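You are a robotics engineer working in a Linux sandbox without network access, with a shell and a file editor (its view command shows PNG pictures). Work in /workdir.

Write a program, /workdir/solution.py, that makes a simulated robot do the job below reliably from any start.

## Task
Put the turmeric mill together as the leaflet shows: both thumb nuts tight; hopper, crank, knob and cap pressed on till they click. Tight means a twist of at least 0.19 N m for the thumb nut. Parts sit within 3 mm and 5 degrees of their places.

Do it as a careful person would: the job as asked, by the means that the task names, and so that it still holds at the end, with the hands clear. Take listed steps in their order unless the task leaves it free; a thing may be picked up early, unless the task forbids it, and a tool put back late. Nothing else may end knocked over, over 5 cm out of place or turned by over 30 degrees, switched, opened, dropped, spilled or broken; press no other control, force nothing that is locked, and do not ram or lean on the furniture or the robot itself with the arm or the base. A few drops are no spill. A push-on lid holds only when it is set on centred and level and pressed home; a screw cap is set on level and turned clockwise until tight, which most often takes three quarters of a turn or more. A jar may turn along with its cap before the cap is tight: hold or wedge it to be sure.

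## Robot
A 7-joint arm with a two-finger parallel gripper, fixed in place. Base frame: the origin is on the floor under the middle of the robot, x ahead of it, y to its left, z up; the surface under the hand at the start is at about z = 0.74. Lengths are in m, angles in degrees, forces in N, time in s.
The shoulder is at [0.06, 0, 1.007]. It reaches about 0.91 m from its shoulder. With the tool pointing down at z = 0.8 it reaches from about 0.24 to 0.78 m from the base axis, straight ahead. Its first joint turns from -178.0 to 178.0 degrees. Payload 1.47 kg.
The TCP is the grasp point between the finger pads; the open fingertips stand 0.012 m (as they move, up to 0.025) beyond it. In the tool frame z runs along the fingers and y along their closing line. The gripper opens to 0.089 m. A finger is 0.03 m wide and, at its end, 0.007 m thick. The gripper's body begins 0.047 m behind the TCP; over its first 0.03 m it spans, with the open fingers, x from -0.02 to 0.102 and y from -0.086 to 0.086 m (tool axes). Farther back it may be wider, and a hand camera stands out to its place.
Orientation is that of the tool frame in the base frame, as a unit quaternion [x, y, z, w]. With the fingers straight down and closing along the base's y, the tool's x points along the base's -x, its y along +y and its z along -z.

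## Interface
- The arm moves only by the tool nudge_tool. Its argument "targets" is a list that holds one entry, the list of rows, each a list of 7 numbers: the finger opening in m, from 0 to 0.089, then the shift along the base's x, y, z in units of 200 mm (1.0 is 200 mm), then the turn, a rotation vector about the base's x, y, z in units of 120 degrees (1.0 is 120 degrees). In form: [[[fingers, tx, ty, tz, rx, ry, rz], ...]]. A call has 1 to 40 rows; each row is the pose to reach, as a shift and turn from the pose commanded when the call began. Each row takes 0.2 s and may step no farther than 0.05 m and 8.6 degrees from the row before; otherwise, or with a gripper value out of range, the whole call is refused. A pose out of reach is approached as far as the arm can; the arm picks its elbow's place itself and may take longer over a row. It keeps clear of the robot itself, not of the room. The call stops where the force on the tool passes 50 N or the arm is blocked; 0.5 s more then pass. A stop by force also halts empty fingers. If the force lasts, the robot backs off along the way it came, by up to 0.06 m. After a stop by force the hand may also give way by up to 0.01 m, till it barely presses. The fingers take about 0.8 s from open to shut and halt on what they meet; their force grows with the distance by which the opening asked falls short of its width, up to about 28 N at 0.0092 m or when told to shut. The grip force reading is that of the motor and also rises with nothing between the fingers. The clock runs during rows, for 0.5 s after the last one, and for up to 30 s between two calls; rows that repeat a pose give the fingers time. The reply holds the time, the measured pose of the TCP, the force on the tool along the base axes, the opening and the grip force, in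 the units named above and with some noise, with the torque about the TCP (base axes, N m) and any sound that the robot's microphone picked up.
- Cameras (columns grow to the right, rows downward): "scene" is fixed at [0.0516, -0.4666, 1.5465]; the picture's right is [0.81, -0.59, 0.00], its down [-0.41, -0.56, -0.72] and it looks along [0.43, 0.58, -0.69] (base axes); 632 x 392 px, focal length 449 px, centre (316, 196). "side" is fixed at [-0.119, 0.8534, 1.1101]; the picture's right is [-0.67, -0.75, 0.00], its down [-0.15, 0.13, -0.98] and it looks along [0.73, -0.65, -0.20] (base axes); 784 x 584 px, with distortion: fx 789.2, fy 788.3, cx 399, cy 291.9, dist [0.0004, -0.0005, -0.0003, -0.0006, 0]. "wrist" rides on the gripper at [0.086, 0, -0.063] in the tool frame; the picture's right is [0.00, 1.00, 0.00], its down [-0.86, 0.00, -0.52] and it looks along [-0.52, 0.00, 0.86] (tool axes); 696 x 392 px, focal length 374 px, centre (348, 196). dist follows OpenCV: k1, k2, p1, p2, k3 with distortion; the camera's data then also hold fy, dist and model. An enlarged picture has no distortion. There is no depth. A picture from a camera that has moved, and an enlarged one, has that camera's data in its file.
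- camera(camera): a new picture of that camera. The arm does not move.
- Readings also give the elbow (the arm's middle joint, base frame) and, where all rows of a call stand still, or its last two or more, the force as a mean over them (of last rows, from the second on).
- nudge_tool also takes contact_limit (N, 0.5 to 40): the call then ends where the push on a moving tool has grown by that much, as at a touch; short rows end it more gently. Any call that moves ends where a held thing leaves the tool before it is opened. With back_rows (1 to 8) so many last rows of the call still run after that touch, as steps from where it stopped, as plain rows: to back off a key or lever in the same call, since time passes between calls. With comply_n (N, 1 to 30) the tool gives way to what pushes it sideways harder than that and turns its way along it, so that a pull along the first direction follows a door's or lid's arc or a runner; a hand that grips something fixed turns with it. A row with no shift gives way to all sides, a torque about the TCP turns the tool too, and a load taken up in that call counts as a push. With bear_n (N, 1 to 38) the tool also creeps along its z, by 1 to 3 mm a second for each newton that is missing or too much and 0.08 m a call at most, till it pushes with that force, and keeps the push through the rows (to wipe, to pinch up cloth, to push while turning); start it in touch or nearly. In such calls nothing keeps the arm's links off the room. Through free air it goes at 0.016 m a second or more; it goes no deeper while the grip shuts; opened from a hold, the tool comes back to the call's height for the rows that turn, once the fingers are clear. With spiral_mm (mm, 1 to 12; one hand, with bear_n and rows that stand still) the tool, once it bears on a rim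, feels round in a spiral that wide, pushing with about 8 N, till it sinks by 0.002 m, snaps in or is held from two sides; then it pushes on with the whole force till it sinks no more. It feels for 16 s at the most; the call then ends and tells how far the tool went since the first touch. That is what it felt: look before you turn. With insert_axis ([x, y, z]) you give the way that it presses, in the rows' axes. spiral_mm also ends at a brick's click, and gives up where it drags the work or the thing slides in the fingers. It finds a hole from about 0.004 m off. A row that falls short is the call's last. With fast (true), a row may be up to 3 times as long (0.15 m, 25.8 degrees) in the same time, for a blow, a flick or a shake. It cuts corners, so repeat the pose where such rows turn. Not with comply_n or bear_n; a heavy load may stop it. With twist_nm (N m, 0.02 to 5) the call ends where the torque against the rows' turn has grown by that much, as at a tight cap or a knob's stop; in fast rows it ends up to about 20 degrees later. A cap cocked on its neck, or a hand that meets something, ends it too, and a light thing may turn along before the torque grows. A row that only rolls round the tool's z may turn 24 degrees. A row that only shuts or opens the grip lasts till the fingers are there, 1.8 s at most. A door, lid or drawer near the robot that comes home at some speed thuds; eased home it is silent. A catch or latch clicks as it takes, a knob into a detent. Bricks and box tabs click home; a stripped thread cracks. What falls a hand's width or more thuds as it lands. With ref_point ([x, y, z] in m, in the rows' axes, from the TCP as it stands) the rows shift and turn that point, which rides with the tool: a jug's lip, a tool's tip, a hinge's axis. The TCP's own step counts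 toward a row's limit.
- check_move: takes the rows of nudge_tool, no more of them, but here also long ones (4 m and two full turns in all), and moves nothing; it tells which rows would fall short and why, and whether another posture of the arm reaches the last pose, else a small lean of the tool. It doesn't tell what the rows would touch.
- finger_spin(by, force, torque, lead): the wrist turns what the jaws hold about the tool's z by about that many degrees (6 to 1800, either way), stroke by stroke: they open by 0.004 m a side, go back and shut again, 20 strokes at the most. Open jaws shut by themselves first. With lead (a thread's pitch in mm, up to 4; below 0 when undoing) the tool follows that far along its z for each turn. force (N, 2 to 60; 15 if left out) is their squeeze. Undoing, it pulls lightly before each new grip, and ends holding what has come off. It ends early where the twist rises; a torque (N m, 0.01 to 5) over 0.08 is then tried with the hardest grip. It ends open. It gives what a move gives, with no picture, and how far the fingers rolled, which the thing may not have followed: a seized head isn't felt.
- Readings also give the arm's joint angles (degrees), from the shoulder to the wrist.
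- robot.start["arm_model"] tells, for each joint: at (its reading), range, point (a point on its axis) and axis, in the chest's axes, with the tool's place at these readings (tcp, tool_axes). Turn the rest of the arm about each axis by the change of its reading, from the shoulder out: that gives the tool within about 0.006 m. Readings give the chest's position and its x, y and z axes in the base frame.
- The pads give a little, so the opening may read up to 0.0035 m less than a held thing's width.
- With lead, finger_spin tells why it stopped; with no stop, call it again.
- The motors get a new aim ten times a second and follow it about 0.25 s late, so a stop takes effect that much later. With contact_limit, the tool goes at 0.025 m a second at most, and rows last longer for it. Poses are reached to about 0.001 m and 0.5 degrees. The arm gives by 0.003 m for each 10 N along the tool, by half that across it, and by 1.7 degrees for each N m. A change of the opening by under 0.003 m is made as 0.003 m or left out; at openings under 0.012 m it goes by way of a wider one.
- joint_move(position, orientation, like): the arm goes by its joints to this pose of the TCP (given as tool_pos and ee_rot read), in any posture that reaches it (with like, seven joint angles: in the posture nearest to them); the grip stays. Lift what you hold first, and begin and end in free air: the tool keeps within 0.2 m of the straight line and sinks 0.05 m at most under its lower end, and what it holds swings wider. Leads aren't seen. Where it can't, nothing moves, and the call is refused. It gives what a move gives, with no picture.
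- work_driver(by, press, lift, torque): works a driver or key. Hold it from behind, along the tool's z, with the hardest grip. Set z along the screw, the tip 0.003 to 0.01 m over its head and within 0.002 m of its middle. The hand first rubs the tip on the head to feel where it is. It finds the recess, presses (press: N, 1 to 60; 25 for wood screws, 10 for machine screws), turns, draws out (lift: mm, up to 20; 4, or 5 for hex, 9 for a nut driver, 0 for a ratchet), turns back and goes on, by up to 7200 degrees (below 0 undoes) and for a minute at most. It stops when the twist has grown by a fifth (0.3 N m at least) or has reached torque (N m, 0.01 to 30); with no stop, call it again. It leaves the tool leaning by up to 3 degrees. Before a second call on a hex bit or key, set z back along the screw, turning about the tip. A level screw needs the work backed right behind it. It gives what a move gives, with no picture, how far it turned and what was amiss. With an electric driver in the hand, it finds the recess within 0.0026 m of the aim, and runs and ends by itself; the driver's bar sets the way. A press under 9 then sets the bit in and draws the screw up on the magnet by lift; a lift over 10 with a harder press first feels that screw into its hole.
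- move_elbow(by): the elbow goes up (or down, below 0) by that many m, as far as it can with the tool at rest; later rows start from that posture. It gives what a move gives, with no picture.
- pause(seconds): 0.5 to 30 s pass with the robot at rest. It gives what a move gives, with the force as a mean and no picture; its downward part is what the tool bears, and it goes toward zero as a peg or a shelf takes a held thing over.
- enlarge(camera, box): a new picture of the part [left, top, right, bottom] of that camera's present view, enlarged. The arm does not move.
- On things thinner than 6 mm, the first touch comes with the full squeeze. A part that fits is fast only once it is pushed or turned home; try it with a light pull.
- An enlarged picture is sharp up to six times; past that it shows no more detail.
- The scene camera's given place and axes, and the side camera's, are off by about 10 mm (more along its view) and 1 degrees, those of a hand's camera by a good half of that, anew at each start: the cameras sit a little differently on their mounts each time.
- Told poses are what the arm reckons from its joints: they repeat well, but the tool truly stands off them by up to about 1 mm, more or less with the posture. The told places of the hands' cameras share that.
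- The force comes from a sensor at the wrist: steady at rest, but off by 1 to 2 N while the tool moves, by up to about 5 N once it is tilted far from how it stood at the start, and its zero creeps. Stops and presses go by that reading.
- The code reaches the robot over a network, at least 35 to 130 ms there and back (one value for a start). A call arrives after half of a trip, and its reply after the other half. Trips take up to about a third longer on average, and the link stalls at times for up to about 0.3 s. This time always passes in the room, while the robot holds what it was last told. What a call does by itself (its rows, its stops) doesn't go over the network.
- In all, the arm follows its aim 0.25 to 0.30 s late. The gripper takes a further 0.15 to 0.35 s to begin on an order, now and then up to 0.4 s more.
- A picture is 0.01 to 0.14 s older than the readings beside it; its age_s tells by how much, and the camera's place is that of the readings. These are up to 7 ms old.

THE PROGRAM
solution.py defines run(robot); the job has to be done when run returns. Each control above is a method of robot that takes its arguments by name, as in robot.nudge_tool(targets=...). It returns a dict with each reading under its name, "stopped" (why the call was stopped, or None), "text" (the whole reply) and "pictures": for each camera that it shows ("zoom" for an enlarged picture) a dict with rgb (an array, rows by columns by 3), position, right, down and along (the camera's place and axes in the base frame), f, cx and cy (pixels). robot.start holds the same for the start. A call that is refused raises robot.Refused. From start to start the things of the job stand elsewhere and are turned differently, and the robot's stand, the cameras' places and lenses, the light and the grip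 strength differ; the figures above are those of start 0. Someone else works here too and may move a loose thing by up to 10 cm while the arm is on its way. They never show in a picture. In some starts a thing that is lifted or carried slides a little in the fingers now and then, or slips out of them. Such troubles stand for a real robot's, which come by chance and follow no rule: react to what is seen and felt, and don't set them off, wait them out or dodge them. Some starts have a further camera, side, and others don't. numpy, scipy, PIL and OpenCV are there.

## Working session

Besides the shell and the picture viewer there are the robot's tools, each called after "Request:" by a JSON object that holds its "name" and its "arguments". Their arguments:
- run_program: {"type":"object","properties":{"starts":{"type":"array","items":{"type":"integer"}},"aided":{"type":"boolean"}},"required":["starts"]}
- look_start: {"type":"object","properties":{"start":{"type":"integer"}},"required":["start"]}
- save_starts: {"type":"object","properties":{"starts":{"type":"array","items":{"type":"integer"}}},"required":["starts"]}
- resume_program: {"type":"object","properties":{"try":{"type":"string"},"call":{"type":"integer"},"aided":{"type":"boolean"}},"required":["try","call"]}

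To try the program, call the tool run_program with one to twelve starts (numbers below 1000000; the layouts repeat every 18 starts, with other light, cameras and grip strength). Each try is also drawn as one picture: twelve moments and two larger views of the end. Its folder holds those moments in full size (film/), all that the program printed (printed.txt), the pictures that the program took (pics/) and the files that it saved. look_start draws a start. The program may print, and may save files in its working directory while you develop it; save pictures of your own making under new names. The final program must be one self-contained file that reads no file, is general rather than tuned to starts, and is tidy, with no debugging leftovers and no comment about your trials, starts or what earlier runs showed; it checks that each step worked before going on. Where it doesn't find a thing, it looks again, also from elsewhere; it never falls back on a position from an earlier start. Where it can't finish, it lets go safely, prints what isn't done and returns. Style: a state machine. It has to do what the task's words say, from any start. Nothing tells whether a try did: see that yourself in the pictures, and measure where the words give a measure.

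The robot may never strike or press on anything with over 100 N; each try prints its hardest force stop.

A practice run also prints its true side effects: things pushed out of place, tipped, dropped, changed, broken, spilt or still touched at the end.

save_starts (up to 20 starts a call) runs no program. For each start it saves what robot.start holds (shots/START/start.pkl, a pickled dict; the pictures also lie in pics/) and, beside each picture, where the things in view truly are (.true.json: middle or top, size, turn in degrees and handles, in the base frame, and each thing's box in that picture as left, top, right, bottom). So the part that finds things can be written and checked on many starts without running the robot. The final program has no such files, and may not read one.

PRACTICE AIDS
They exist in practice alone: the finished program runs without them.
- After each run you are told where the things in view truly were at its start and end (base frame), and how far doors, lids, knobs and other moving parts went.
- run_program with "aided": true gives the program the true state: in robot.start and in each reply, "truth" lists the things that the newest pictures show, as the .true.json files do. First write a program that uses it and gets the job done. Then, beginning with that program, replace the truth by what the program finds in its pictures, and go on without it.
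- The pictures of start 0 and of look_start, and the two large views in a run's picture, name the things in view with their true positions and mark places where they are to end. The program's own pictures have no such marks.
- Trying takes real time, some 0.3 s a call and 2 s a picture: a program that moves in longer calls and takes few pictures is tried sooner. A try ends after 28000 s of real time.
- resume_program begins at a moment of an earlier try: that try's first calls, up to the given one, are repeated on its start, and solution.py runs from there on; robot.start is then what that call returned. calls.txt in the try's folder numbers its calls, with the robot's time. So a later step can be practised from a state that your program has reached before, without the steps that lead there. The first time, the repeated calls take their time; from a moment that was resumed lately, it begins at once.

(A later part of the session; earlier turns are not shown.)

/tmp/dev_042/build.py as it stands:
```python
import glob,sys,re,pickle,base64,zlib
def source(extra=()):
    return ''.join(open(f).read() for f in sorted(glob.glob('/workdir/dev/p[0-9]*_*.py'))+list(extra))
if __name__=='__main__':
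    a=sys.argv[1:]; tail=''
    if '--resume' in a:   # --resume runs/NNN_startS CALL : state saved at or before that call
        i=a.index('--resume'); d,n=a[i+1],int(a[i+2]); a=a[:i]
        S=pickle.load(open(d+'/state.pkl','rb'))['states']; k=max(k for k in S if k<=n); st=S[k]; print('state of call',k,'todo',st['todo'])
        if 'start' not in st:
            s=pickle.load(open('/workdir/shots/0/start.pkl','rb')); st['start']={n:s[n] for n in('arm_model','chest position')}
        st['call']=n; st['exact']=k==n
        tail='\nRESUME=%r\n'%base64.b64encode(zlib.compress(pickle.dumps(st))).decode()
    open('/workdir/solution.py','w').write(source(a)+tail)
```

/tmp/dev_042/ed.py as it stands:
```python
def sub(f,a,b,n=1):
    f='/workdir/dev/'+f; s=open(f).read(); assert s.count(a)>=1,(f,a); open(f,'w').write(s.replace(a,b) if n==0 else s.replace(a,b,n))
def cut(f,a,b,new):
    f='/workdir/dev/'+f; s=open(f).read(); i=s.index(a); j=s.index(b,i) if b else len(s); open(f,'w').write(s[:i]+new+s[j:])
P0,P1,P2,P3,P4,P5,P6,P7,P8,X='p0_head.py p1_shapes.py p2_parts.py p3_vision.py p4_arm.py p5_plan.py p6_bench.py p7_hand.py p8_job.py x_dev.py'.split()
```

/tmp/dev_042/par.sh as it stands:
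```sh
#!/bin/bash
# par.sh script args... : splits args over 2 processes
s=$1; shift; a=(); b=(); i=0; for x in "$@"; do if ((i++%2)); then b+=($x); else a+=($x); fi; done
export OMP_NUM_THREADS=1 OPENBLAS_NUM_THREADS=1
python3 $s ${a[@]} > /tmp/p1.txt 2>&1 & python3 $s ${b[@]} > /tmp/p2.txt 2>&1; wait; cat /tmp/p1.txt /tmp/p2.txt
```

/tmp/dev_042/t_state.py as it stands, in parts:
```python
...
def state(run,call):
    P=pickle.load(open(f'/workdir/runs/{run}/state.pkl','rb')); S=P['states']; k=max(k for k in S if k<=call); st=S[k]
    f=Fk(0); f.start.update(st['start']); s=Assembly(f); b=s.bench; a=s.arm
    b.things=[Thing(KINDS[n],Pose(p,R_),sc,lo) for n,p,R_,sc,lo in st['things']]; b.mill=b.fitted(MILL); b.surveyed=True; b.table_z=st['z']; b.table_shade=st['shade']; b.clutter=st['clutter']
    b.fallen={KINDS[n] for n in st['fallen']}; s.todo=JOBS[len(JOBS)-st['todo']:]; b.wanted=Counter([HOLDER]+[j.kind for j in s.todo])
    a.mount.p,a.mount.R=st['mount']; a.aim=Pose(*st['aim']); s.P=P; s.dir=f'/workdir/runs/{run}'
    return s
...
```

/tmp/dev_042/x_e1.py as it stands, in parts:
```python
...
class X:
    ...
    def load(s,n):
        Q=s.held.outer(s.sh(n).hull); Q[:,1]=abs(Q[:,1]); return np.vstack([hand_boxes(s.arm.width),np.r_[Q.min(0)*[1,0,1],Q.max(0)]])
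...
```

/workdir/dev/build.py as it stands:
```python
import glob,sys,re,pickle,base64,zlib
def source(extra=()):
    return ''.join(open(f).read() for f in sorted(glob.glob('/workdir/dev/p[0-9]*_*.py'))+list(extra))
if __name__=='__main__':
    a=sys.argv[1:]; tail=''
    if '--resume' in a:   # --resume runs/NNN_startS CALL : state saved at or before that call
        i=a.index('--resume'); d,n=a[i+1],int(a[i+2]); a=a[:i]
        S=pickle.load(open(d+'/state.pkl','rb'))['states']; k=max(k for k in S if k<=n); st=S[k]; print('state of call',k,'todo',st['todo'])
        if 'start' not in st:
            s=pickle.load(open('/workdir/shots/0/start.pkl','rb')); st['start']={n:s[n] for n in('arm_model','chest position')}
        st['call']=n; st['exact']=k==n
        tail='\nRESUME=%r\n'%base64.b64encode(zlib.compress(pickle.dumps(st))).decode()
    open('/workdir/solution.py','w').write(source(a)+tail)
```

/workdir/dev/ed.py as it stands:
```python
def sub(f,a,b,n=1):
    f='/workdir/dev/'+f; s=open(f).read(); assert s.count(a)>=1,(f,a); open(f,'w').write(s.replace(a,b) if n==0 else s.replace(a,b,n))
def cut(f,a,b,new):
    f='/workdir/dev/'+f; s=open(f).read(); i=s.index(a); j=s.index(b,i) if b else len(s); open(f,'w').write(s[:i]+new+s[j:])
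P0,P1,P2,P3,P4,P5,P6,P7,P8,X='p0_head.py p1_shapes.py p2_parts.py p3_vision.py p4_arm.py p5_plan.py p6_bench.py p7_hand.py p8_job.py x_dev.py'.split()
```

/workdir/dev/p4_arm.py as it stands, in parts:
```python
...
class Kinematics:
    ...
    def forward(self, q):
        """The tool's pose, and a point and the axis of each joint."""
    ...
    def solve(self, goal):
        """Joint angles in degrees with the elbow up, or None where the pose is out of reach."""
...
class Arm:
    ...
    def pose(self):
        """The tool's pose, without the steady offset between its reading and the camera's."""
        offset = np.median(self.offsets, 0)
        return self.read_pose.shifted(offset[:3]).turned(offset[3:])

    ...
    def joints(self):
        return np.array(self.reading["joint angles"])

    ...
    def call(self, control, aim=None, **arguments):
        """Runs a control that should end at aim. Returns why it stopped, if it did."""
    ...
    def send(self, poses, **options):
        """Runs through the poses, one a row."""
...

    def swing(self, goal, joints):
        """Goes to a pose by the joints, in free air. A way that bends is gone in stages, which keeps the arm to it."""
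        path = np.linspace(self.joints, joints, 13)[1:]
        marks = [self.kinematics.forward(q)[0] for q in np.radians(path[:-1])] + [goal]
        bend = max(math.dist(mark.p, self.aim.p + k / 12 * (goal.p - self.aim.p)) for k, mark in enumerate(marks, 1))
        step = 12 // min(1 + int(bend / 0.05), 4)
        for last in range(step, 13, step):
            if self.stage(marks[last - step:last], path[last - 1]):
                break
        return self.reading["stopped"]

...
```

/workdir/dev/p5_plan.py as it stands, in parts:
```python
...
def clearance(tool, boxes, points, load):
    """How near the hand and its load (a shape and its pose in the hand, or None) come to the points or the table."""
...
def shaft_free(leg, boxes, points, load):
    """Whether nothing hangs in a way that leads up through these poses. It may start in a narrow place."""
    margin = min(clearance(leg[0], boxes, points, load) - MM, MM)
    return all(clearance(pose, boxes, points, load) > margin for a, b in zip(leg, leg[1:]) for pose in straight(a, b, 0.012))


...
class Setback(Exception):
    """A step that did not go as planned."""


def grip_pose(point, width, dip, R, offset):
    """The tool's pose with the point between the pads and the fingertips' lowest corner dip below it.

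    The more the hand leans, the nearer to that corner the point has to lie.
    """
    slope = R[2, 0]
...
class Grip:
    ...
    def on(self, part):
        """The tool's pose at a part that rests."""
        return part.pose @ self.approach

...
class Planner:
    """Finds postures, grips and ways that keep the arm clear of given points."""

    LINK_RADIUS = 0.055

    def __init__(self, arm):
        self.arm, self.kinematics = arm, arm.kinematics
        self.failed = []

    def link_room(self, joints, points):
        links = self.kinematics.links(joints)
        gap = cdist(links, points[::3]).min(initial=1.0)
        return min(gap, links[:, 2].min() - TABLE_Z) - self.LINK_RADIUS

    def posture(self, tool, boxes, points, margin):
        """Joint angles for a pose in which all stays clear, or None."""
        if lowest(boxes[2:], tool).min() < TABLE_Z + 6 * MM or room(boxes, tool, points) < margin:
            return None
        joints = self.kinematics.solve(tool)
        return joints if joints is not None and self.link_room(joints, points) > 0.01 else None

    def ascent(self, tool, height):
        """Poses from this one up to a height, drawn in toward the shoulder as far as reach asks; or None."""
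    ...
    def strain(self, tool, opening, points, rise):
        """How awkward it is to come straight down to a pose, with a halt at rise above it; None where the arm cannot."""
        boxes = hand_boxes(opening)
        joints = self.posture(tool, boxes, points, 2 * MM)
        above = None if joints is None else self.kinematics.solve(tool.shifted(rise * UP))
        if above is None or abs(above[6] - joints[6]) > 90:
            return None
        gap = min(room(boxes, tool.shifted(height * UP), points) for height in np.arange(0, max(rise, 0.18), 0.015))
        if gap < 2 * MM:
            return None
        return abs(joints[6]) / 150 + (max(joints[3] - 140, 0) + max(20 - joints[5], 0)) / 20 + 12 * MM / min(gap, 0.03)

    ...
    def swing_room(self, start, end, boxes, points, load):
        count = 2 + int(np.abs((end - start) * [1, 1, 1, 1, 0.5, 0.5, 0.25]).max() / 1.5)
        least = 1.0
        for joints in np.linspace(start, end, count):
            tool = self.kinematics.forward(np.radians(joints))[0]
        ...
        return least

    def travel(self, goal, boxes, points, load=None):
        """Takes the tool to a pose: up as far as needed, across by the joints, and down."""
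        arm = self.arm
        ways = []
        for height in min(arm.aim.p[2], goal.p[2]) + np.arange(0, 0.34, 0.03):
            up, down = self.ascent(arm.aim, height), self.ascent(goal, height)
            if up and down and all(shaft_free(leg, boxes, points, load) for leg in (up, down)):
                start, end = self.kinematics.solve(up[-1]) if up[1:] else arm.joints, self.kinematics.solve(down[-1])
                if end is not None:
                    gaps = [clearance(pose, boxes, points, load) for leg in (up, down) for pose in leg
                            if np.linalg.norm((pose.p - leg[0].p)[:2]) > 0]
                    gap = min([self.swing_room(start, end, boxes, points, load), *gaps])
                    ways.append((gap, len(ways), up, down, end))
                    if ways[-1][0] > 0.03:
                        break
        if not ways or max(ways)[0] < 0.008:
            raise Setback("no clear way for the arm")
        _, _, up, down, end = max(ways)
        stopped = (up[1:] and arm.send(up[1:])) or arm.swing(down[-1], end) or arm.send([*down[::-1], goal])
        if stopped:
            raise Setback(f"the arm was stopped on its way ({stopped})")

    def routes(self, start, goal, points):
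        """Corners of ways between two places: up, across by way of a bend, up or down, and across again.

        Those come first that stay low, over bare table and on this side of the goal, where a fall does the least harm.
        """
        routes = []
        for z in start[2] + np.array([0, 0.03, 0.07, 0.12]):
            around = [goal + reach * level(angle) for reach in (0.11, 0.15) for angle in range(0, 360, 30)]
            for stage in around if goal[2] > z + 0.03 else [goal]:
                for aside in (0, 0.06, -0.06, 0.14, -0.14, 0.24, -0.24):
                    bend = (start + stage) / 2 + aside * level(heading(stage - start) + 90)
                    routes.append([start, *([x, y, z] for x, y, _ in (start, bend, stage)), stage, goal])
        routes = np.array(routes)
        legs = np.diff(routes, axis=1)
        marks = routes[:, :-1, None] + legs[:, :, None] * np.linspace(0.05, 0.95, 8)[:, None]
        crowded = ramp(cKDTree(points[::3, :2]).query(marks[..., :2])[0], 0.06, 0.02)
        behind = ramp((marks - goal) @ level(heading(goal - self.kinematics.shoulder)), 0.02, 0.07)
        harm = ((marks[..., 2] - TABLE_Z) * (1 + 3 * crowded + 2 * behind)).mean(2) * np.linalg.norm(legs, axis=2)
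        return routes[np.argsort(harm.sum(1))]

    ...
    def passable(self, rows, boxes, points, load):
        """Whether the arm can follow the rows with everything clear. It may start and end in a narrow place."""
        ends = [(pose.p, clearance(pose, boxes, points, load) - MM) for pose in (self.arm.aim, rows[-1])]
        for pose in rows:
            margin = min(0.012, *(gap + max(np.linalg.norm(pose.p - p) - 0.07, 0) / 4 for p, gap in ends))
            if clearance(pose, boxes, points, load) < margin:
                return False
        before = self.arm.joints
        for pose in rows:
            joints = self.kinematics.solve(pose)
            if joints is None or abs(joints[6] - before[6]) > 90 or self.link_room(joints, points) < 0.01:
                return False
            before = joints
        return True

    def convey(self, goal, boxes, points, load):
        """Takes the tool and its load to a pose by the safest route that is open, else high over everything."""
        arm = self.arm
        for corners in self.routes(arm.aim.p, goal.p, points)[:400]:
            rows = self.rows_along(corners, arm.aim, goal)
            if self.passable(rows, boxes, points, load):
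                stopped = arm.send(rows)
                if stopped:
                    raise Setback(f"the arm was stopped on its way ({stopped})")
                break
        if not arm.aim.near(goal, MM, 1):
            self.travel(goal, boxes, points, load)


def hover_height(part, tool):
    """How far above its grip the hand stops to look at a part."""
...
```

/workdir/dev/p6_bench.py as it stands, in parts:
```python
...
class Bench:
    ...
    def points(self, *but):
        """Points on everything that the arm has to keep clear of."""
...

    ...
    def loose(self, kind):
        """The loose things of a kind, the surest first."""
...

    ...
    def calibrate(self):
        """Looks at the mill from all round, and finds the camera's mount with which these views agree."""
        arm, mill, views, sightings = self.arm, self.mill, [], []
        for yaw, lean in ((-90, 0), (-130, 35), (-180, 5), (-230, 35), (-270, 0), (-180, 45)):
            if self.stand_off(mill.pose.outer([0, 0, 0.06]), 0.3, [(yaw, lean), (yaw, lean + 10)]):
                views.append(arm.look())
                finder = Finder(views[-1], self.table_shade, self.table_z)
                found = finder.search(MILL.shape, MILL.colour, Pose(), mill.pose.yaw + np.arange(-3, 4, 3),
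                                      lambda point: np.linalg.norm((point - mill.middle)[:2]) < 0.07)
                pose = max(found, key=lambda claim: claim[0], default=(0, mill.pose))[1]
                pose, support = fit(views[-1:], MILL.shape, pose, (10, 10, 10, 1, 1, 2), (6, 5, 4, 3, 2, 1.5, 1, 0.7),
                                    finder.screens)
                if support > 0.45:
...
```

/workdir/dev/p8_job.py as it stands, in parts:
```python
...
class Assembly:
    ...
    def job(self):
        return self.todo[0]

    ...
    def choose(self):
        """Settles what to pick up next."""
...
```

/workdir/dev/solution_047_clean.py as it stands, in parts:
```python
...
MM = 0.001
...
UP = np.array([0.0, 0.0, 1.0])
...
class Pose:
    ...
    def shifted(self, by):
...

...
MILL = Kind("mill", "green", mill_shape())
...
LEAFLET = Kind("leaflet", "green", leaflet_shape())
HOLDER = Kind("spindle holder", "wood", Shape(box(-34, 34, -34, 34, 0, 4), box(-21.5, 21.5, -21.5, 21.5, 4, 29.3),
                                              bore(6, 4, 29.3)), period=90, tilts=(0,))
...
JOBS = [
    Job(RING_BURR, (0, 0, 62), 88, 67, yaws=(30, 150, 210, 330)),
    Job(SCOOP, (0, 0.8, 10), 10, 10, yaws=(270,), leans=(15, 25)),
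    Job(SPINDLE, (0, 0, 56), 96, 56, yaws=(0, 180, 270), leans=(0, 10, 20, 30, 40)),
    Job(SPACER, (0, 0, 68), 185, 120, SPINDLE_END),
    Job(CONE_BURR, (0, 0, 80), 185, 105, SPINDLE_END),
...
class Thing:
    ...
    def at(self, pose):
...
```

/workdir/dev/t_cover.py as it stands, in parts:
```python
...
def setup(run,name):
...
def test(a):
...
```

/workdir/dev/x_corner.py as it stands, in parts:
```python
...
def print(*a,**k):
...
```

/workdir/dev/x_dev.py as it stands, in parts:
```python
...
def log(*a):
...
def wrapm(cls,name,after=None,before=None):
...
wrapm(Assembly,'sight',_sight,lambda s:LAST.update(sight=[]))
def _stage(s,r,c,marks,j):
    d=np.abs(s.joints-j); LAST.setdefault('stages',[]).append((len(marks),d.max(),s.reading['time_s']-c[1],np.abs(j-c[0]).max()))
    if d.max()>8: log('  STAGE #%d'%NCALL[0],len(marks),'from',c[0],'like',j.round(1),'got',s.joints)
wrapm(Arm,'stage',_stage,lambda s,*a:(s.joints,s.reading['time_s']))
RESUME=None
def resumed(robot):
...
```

```bash
cd /workdir && cp dev/bak047/p4_arm.py dev/p4_arm.py && python3 - <<'E'
exec(open('/workdir/dev/ed.py').read())
sub(P5,'''    """Finds postures, grips and ways that keep the arm clear of given points."""

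    LINK_RADIUS = 0.055
''','''    """Finds postures, grips and ways that keep the arm clear of given points.

    The wrist is kept bent: when it is about straight, the arm takes postures and ways that cannot be foreseen.
    """

    LINK_RADIUS = 0.055
    LEAST_BEND = 8
''')
sub(P5,'''        return joints if joints is not None and self.link_room(joints, points) > 0.01 else None
''','''        if joints is None or joints[5] < self.LEAST_BEND or self.link_room(joints, points) < 0.01:
            return None
        return joints
''')
sub(P5,"if above is None or abs(above[6] - joints[6]) > 90:","if above is None or abs(above[6] - joints[6]) > 90 or above[5] < self.LEAST_BEND:")
cut(P5,"    def travel(self, goal,","    def routes(",'''    def crossing(self, goal, boxes, points, load):
        """The lowest roomy way to a pose: its room, the poses up from here and from there, and the posture over there."""
        arm, ways = self.arm, []
        for height in min(arm.aim.p[2], goal.p[2]) + np.arange(0, 0.34, 0.03):
            up, down = self.ascent(arm.aim, height), self.ascent(goal, height)
            if up and down and all(shaft_free(leg, boxes, points, load) for leg in (up, down)):
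                start, end = self.kinematics.solve(up[-1]) if up[1:] else arm.joints, self.kinematics.solve(down[-1])
                if end is not None:
                    gaps = [clearance(pose, boxes, points, load) for leg in (up, down) for pose in leg
                            if np.linalg.norm((pose.p - leg[0].p)[:2]) > 0]
                    ways.append((min([self.swing_room(start, end, boxes, points, load), *gaps]), up, down, end))
                    if ways[-1][0] > 0.03:
                        break
        if all(way[0] < 0.008 for way in ways):
            raise Setback("no clear way for the arm")
        return max(ways[::-1], key=lambda way: way[0])

    def travel(self, goal, boxes, points, load=None):
        """Takes the tool to a pose: up as far as needed, across by the joints as they then stand, and down."""
        arm = self.arm
        for _ in range(3):
            gap, up, down, end = self.crossing(goal, boxes, points, load)
            unhindered(up[1:] and arm.send(up[1:]))
            if self.swing_room(arm.joints, end, boxes, points, load) > 0.7 * min(gap, 0.03):
                unhindered(arm.swing(down[-1], end) or arm.send([*down[::-1], goal]))
                return
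        raise Setback("no clear way for the arm")

''')
sub(P5,'''                stopped = arm.send(rows)
                if stopped:
                    raise Setback(f"the arm was stopped on its way ({stopped})")
''','''                unhindered(arm.send(rows))
''')
sub(P5,'''    """A step that did not go as planned."""
''','''    """A step that did not go as planned."""


def unhindered(stopped):
    """Makes a setback of a stop in free air."""
    if stopped:
        raise Setback(f"the arm was stopped on its way ({stopped})")
''')
sub(P5,'''            if joints is None or abs(joints[6] - before[6]) > 90 or self.link_room(joints, points) < 0.01:
                return False
''','''            if joints is None or abs(joints[6] - before[6]) > 90 or self.link_room(joints, points) < 0.01:
                return False
            if joints[5] < min(before[5], self.LEAST_BEND) - 2:
                return False
''')
sub(P6,"0.3, [(yaw, lean), (yaw, lean + 10)]):","0.3, [(yaw, lean + more) for more in (0, 10, -15)]):")
cut(X,"def _stage(","RESUME=None",'''def _swing(s,r,c,goal,j):
    K=s.kinematics; M=[K.forward(q)[0].p for q in np.radians(np.linspace(c[0],j,13))]; bend=np.linalg.norm(M-np.linspace(M[0],M[-1],13),axis=1).max()
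    LAST.setdefault('stages',[]).append((NCALL[0],c[0],j,s.joints,s.reading['time_s']-c[1],bend,LAST.get('room'),LAST['control']))
    if LAST['control']!='joint_move': log('  REFUSED #%d'%NCALL[0],'from',c[0],'like',j.round(1),'got',s.joints)
wrapm(Arm,'swing',_swing,lambda s,*a:(s.joints,s.reading['time_s']))
wrapm(Arm,'call',before=lambda s,control,*a,**k:LAST.update(control=control))
wrapm(Planner,'swing_room',lambda s,r,*a:LAST.update(room=r))
wrapm(Planner,'travel',lambda s,r,c,*a:LAST['cross']>1 and log('  REPLAN',LAST['cross']),lambda s,*a:LAST.update(cross=0))
wrapm(Planner,'crossing',before=lambda s,*a:LAST.update(cross=LAST.get('cross',0)+1))
''')
E
cat > dev/t_j6b.py <<'E'
exec(open('/workdir/dev/t_state.py').read())
import sys
KINDS={k.name:k for k in [MILL,LEAFLET,HOLDER]+[j.kind for j in JOBS]}
for run in sys.argv[1:]:
  P=pickle.load(open(f'/workdir/runs/{run}/state.pkl','rb'))
  for k in sorted(P['states']):
    res=[]
    for least in (-200,8):
        Planner.LEAST_BEND=least
        s=state(run,k); K=s.planner.kinematics; b=s.bench
        if not s.todo or not b.loose(s.job.kind): break
        b.fallen=set(); b.follow_crank=lambda p:True; st=s.choose(); m=s.move
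        if m:
            T=m.grip.on(m.part); qs=[K.solve(x) for x in (T,T.shifted(hover_height(m.part,T)*UP),m.goal@m.grip.tool,(m.goal@m.grip.tool).shifted(.06*UP))]
            j6=min(q[5] for q in qs if q is not None)
        res.append((m.part.kind.name,round(m.part.tilt),m.to_seat,None if m.to_seat else round(m.part.at(m.rest).tilt),m.grip.lean,round(float(m.grip.cost),1),round(j6)) if m else st.__name__)
        if m and j6>8: break
    if len(res)>1: print(run,k,*res)
E
bash dev/par.sh dev/t_j6b.py $(ls runs | grep "^064\|^046") | cut -c1-150
```

```text
046_start60 441 ('knob', 90, False, 0, -35, 5.9, 1) ('knob', 90, False, 90, 0, 0.4, 43)
046_start64 452 ('knob', 90, False, 0, -35, 7.4, -23) ('knob', 90, False, 90, 0, 1.0, 36)
064_start82 91 ('scoop', 180, False, 90, 45, 10.0, -56) ('scoop', 180, False, 180, 5, 1.5, 17)
064_start82 98 ('scoop', 12, True, None, 15, 3.5, 7) ('scoop', 12, False, 12, 10, 6.1, 15)
064_start82 104 ('scoop', 12, True, None, 15, 3.5, 7) ('scoop', 12, False, 12, 10, 6.1, 15)
064_start82 112 ('scoop', 12, True, None, 15, 3.5, 7) ('scoop', 12, False, 12, 10, 5.7, 15)
064_start82 124 ('scoop', 0, True, None, 15, 4.1, 5) ('scoop', 0, False, 0, 0, 1.2, 26)
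064_start82 131 ('scoop', 0, True, None, 15, 4.1, 6) ('scoop', 0, False, 0, 0, 1.2, 26)
064_start82 538 ('knob', 90, False, 0, -35, 7.3, -24) ('knob', 90, False, 90, 0, 0.9, 36)
064_start82 541 ('knob', 90, False, 0, -35, 7.3, -24) ('knob', 90, False, 90, 0, 0.9, 36)
064_start82 550 ('knob', 90, False, 0, -35, 7.3, -24) ('knob', 90, False, 90, 0, 0.9, 36)
064_start90 549 ('cap', 90, False, 0, -20, 5.0, -2) ('cap', 90, False, 90, 0, 0.5, 27)
064_start90 556 ('cap', 90, False, 0, -35, 4.8, 3) ('cap', 90, False, 90, 0, 0.6, 27)
064_start90 561 ('cap', 90, False, 0, -25, 4.6, -1) ('cap', 90, False, 90, 0, 0.6, 27)
046_start59 204 ('hopper', 0, False, 0, 30, 3.4, 4) ('hopper', 0, False, 0, 30, 3.4, 8)
```

```bash
cd /workdir && python3 - <<'E'
exec(open('/workdir/dev/ed.py').read())
sub(P5,'''        before = self.arm.joints
        for pose in rows:
            joints = self.kinematics.solve(pose)
            if joints is None or abs(joints[6] - before[6]) > 90 or self.link_room(joints, points) < 0.01:
                return False
            if joints[5] < min(before[5], self.LEAST_BEND) - 2:
                return False
''','''        before, bend = self.arm.joints, min(self.arm.joints[5], self.LEAST_BEND) - 3
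        for pose in rows:
            joints = self.kinematics.solve(pose)
            if joints is None or abs(joints[6] - before[6]) > 90 or joints[5] < bend or self.link_room(joints, points) < 0.01:
                return False
''')
E
cat > dev/t_cover3.py <<'E'
exec(open('/workdir/dev/t_cover.py').read().split("if __name__")[0])
def both(a):
    out=''
    for least in (8,-200):
        Planner.LEAST_BEND=least; out+=test(a)
        if out[0] not in 'Xd': break
    return out
if __name__=='__main__':
  for name,tilt in (('knob',90),('knob',180),('cap',180),('auger',90),('hopper',180),('scoop',180),('spindle',90),('bridge',0),('crank',0)):
    S,PART=setup('064_start93',name); rng=np.random.default_rng(1)
    jobs=[(rng.uniform(.3,.62),rng.uniform(-.25,.25),tilt,rng.uniform(0,360)) for _ in range(60)]; t=time.time()
    with mp.Pool(2) as p: r=p.map(both,jobs,chunksize=2)
    print(name,tilt,dict(Counter(r)),[(round(j[0],2),round(j[1],2),round(j[3]),x) for j,x in zip(jobs,r) if x[0] in 'Xd' and x[1] in 's.'][:6],round(time.time()-t),flush=True)
E
OMP_NUM_THREADS=1 OPENBLAS_NUM_THREADS=1 timeout 570 python3 dev/t_cover3.py
```

```text
knob 90 {'.': 53, '#': 7} [] 61
knob 180 {'.': 53, '#': 7} [] 142
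cap 180 {'.': 53, '#': 7} [] 137
auger 90 {'.': 53, '#': 7} [] 42
hopper 180 {'.': 47, '#': 13} [] 94
scoop 180 {'.': 51, '#': 9} [] 27
spindle 90 {'s': 35, '#': 13, '.': 12} [] 12
bridge 0 {'s': 46, '#': 13, '.': 1} [] 1
crank 0 {'s': 47, '#': 12, '.': 1} [] 3
```

```bash
cd /workdir && python3 dev/build.py dev/x_dev.py --resume runs/064_start82 538
```

```text
state of call 538 todo 1
```

Request:
{"name": "resume_program", "arguments": {"try": "runs/064_start82", "call": 538}}

```text
start 82: the program ran to its end; ended at 1339 s after 79 calls; force stops 0; side effects: none; picture: runs/068_start82/film.png
truly, at the start (base frame, m): catch scoop middle [0.554, 0.329, 0.757], turned 78.0 degrees; six-sided ring burr middle [0.436, 0.009, 0.757], turned 116.0 degrees; mill spindle middle [0.589, 0.109, 0.808], turned -82.0 degrees; brass spacer middle [0.529, 0.179, 0.746], turned 2.0 degrees; cone burr middle [0.683, 0.124, 0.753], turned 117.0 degrees; feed auger middle [0.664, 0.202, 0.75], turned 67.0 degrees; bearing bridge middle [0.4, -0.411, 0.745], turned 103.0 degrees; flanged bush middle [0.71, -0.168, 0.749], turned -165.0 degrees; fineness ring middle [0.511, -0.263, 0.745], turned -166.0 degrees; brass hopper middle [0.64, -0.446, 0.762], turned -155.0 degrees; thumb nut middle [0.794, -0.27, 0.747], turned -30.0 degrees; thumb nut middle [0.796, -0.073, 0.747], turned -128.0 degrees; mill crank middle [0.415, -0.138, 0.752], turned 81.0 degrees; crank knob middle [0.561, -0.153, 0.753], turned -5.0 degrees; red spindle cap middle [0.728, 0.015, 0.747], turned 5.0 degrees; lemon scent wick middle [0.538, -0.55, 0.758], turned -90.0 degrees
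truly, at the end (base frame, m): catch scoop middle [0.598, -0.025, 0.767], turned -90.0 degrees; six-sided ring burr middle [0.618, -0.025, 0.819], turned 30.0 degrees; feed auger middle [0.618, -0.025, 0.857], turned -35.0 degrees; bearing bridge middle [0.618, -0.025, 0.879], turned 90.0 degrees; flanged bush middle [0.618, -0.025, 0.884], turned 122.0 degrees; fineness ring middle [0.618, -0.025, 0.898], turned 137.0 degrees; brass hopper middle [0.618, -0.025, 0.842], turned 162.0 degrees; thumb nut middle [0.618, -0.075, 0.891], turned -126.0 degrees; thumb nut middle [0.618, 0.025, 0.891], turned -68.0 degrees; mill crank middle [0.618, -0.057, 0.916], turned -91.0 degrees; crank knob middle [0.618, -0.092, 0.931], turned -180.0 degrees; red spindle cap middle [0.618, -0.026, 0.924], turned -116.0 degrees; spindle holder middle [0.589, 0.108, 0.755], turned -82.0 degrees
! 1280 knob no clear way for the arm
The mill is put together.
```

```bash
cd /workdir && cp dev/solution_047_clean.py solution.py; cut -c1-200 runs/068_start82/log.txt | grep -v "^  inhand\|^  found\|^  sight" | head -24
```

```text
== pick knob #539 t 1216.0 [0.58, -0.154, 0.753] tilt 90 lean 0 cost 0.88 [ 0.57 -0.19  0.75]
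   #546 nudge_ 5 t 1231.4 [126.8 -63.9   5.6] F [ 0.4  0.4 -0.8] w 41.7  
  set_down knob #548 t 1234.4
  route 1 7 z 71 cpu 0.02
   #551 nudge_ 2 t 1238.5 [164.1 -43.8  13. ] F [ 0.7  0.2 -0.3] w 25.7 stopped in row 5: the force on the tool changed by as much a 
== pick knob #553 t 1241.4 [0.574, -0.19, 0.753] tilt 90 lean -35 cost 4.72 [ 0.55 -0.19  0.74]
  stock + knob(0.55,-0.19,T90)0.93 - knob(0.55,-0.19,T90)0.19 s003
   #561 nudge_ 5 t 1255.6 [167.8 -60.8  14.1] F [-0.2  0.4 -0.2] w 42.3  
  set_down knob #563 t 1258.7
  route 1 51 z 75 cpu 0.13
   #567 nudge_ 2 t 1272.2 [163.8 -63.    1.5] F [0.5 0.  0.1] w 25.7 stopped in row 5: the force on the tool changed by as much a 
!! recover no clear way for the arm #572 1280.0 [164.7 -63.5 306.8]
  follow crank True [  0.16  -0.49 164.  ] -0.23 s006
== pick knob #576 t 1285.5 [0.555, -0.19, 0.74] tilt 0 lean 0 cost 0.44 seat
   #583 nudge_ 5 t 1295.9 [164.  -63.1  17.7] F [ 0.3  0.1 -0.4] w 41.7  
  lower_in knob #585 t 1299.0
  route 1 26 z 84 cpu 0.08
   #591 nudge_ 6 t 1308.5 [ 66.6  -0.2 173.9] F [0.6 0.3 1. ] w 26.0  
  measure knob 1 [-0.79  0.62  0.  ] [-0.1 -0.2 -0. ] 0.67 s010
  press knob #597 t 1314.7
   #601 nudge_ 3 t 1321.6 [ 65.3   0.4 211.3] F [0.3 0.3 0.2] w 0.0 stopped in row 8: the force on the tool changed by as much a 
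   #602 nudge_ t 1323.2 [ 64.9  -0.2 210.6] F [ 0.3 -0.1  7.3] w 0.0  
   #603 nudge_ t 1324.5 [ 65.5  -0.6 209.8] F [ 1.2 -0.4  8.5] w 0.0  {'heard': 'snap'}
  measure knob 1 [0.34 0.38 0.  ] [-0.  -0.2 -0. ] 0.74 s011
```

```bash
cd /workdir && python3 - <<'E'
exec(open('/workdir/dev/ed.py').read())
sub(X,"wrapm(Planner,'crossing',before=lambda s,*a:LAST.update(cross=LAST.get('cross',0)+1))","""def _cross(s,*a):
    LAST['cross']=LAST.get('cross',0)+1
    if LAST['cross']>1: log('  again: real',s.arm.joints,'nominal',s.kinematics.solve(s.arm.aim),'end',LAST['way'][3],'gap',LAST['way'][0]/MM,LAST['room']/MM,'z',s.arm.aim.p[2])
wrapm(Planner,'crossing',lambda s,r,*a:LAST.update(way=r),_cross)""")
E
python3 dev/build.py dev/x_dev.py --resume runs/064_start82 538
```

```text
state of call 538 todo 1
```

Request:
{"name": "resume_program", "arguments": {"try": "runs/064_start82", "call": 538}}

```text
start 82: the program ran to its end; ended at 1339 s after 79 calls; force stops 0; side effects: none; picture: runs/069_start82/film.png
truly, at the start (base frame, m): catch scoop middle [0.554, 0.329, 0.757], turned 78.0 degrees; six-sided ring burr middle [0.436, 0.009, 0.757], turned 116.0 degrees; mill spindle middle [0.589, 0.109, 0.808], turned -82.0 degrees; brass spacer middle [0.529, 0.179, 0.746], turned 2.0 degrees; cone burr middle [0.683, 0.124, 0.753], turned 117.0 degrees; feed auger middle [0.664, 0.202, 0.75], turned 67.0 degrees; bearing bridge middle [0.4, -0.411, 0.745], turned 103.0 degrees; flanged bush middle [0.71, -0.168, 0.749], turned -165.0 degrees; fineness ring middle [0.511, -0.263, 0.745], turned -166.0 degrees; brass hopper middle [0.64, -0.446, 0.762], turned -155.0 degrees; thumb nut middle [0.794, -0.27, 0.747], turned -30.0 degrees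; thumb nut middle [0.796, -0.073, 0.747], turned -128.0 degrees; mill crank middle [0.415, -0.138, 0.752], turned 81.0 degrees; crank knob middle [0.561, -0.153, 0.753], turned -5.0 degrees; red spindle cap middle [0.728, 0.015, 0.747], turned 5.0 degrees; lemon scent wick middle [0.538, -0.55, 0.758], turned -90.0 degrees
truly, at the end (base frame, m): catch scoop middle [0.598, -0.025, 0.767], turned -90.0 degrees; six-sided ring burr middle [0.618, -0.025, 0.819], turned 30.0 degrees; feed auger middle [0.618, -0.025, 0.857], turned -35.0 degrees; bearing bridge middle [0.618, -0.025, 0.879], turned 90.0 degrees; flanged bush middle [0.618, -0.025, 0.884], turned 121.0 degrees; fineness ring middle [0.618, -0.025, 0.898], turned 137.0 degrees; brass hopper middle [0.618, -0.025, 0.842], turned 162.0 degrees; thumb nut middle [0.618, -0.075, 0.891], turned -126.0 degrees; thumb nut middle [0.618, 0.025, 0.891], turned -68.0 degrees; mill crank middle [0.618, -0.057, 0.916], turned -91.0 degrees; crank knob middle [0.617, -0.092, 0.931], turned -154.0 degrees; red spindle cap middle [0.618, -0.026, 0.924], turned -116.0 degrees; spindle holder middle [0.589, 0.108, 0.755], turned -82.0 degrees
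! 1280 knob no clear way for the arm
The mill is put together.
```

```bash
cd /workdir && cp dev/solution_047_clean.py solution.py; grep "again\|REPLAN\|REFUSED\|!!" runs/069_start82/log.txt | cut -c1-260
```

```text
  again: real [ -74.9   56.4   65.3   66.1    2.8  101.6 -105.6] nominal [ -41.54   40.35    0.     63.54   41.66  112.68 -128.36] end [  3.64  16.76   0.    85.99 -15.28  78.62 -83.21] gap 32.62 -6.43 z 1.01
  again: real [ -73.9   56.4   67.4   61.8    2.6  105.  -102.8] nominal [ -41.84   40.34    0.     59.1    42.86  116.17 -125.3 ] end [  3.69  16.77   0.    84.82 -15.22  79.75 -83.48] gap 47.04 -2.84 z 1.04
!! recover no clear way for the arm #572 1280.5 [165.2 -62.2 307. ]
```

```bash
cd /workdir && python3 - <<'E'
exec(open('/workdir/dev/ed.py').read())
sub(P4,'''    def swing(self, goal, joints):''','''    def raise_elbow(self):
        """Rows that turn the hand far let the elbow sink to one side. This puts it up again, with the tool at rest."""
        shoulder, upper_arm = np.radians(self.joints[1:3])
        return abs(math.sin(shoulder) * math.sin(upper_arm)) > 0.2 and self.call("move_elbow", self.aim, by=0.2)

    def swing(self, goal, joints):''')
sub(P5,"            unhindered(up[1:] and arm.send(up[1:]))\n","            unhindered((up[1:] and arm.send(up[1:])) or arm.raise_elbow())\n")
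sub(X,"RESUME=None\n","""wrapm(Arm,'raise_elbow',lambda s,r,c:r is not False and r is not np.False_ and log('  ELBOW',c[0],'->',s.joints,'nominal',s.kinematics.solve(s.aim),round(s.reading['time_s']-c[1],1),s.pose.gap(c[2]),r),lambda s:(s.joints,s.reading['time_s'],s.pose))
RESUME=None
""")
E
python3 dev/build.py dev/x_dev.py --resume runs/064_start82 538
```

```text
state of call 538 todo 1
```

Request:
{"name": "resume_program", "arguments": {"try": "runs/064_start82", "call": 538}}

```text
start 82: the program ran to its end; ended at 1336 s after 77 calls; force stops 0; side effects: none; picture: runs/070_start82/film.png
truly, at the start (base frame, m): catch scoop middle [0.554, 0.329, 0.757], turned 78.0 degrees; six-sided ring burr middle [0.436, 0.009, 0.757], turned 116.0 degrees; mill spindle middle [0.589, 0.109, 0.808], turned -82.0 degrees; brass spacer middle [0.529, 0.179, 0.746], turned 2.0 degrees; cone burr middle [0.683, 0.124, 0.753], turned 117.0 degrees; feed auger middle [0.664, 0.202, 0.75], turned 67.0 degrees; bearing bridge middle [0.4, -0.411, 0.745], turned 103.0 degrees; flanged bush middle [0.71, -0.168, 0.749], turned -165.0 degrees; fineness ring middle [0.511, -0.263, 0.745], turned -166.0 degrees; brass hopper middle [0.64, -0.446, 0.762], turned -155.0 degrees; thumb nut middle [0.794, -0.27, 0.747], turned -30.0 degrees; thumb nut middle [0.796, -0.073, 0.747], turned -128.0 degrees; mill crank middle [0.415, -0.138, 0.752], turned 81.0 degrees; crank knob middle [0.561, -0.153, 0.753], turned -5.0 degrees; red spindle cap middle [0.728, 0.015, 0.747], turned 5.0 degrees; lemon scent wick middle [0.538, -0.55, 0.758], turned -90.0 degrees
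truly, at the end (base frame, m): catch scoop middle [0.598, -0.025, 0.767], turned -90.0 degrees; six-sided ring burr middle [0.618, -0.025, 0.819], turned 30.0 degrees; feed auger middle [0.618, -0.025, 0.857], turned -35.0 degrees; bearing bridge middle [0.618, -0.025, 0.879], turned 90.0 degrees; flanged bush middle [0.618, -0.025, 0.884], turned 122.0 degrees; fineness ring middle [0.618, -0.025, 0.898], turned 137.0 degrees; brass hopper middle [0.618, -0.025, 0.842], turned 162.0 degrees; thumb nut middle [0.618, -0.075, 0.891], turned -126.0 degrees; thumb nut middle [0.618, 0.025, 0.891], turned -68.0 degrees; mill crank middle [0.618, -0.057, 0.916], turned -91.0 degrees; crank knob middle [0.617, -0.092, 0.931], turned -178.0 degrees; red spindle cap middle [0.619, -0.026, 0.924], turned -116.0 degrees; spindle holder middle [0.589, 0.108, 0.755], turned -82.0 degrees
The mill is put together.
```

```bash
cd /workdir && cp dev/solution_047_clean.py solution.py; grep "again\|REPLAN\|REFUSED\|!!\|ELBOW" runs/070_start82/log.txt | cut -c1-300
```

```text
  ELBOW [ -75.6   57.2   66.6   66.5    1.8  101.3 -104.7] -> [ -53.    41.4   19.6   64.7   32.   108.1 -122.9] nominal [ -41.52   40.24    0.     63.64   41.55  112.57 -128.03] 1.9 (np.float64(0.0013747727084867621), np.float64(0.1582909716390514)) None
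```

```bash
cd /workdir && mkdir -p dev/bak070 && cp dev/p?_*.py dev/bak070/ && python3 dev/build.py dev/x_dev.py
```

```text
(no output)
```

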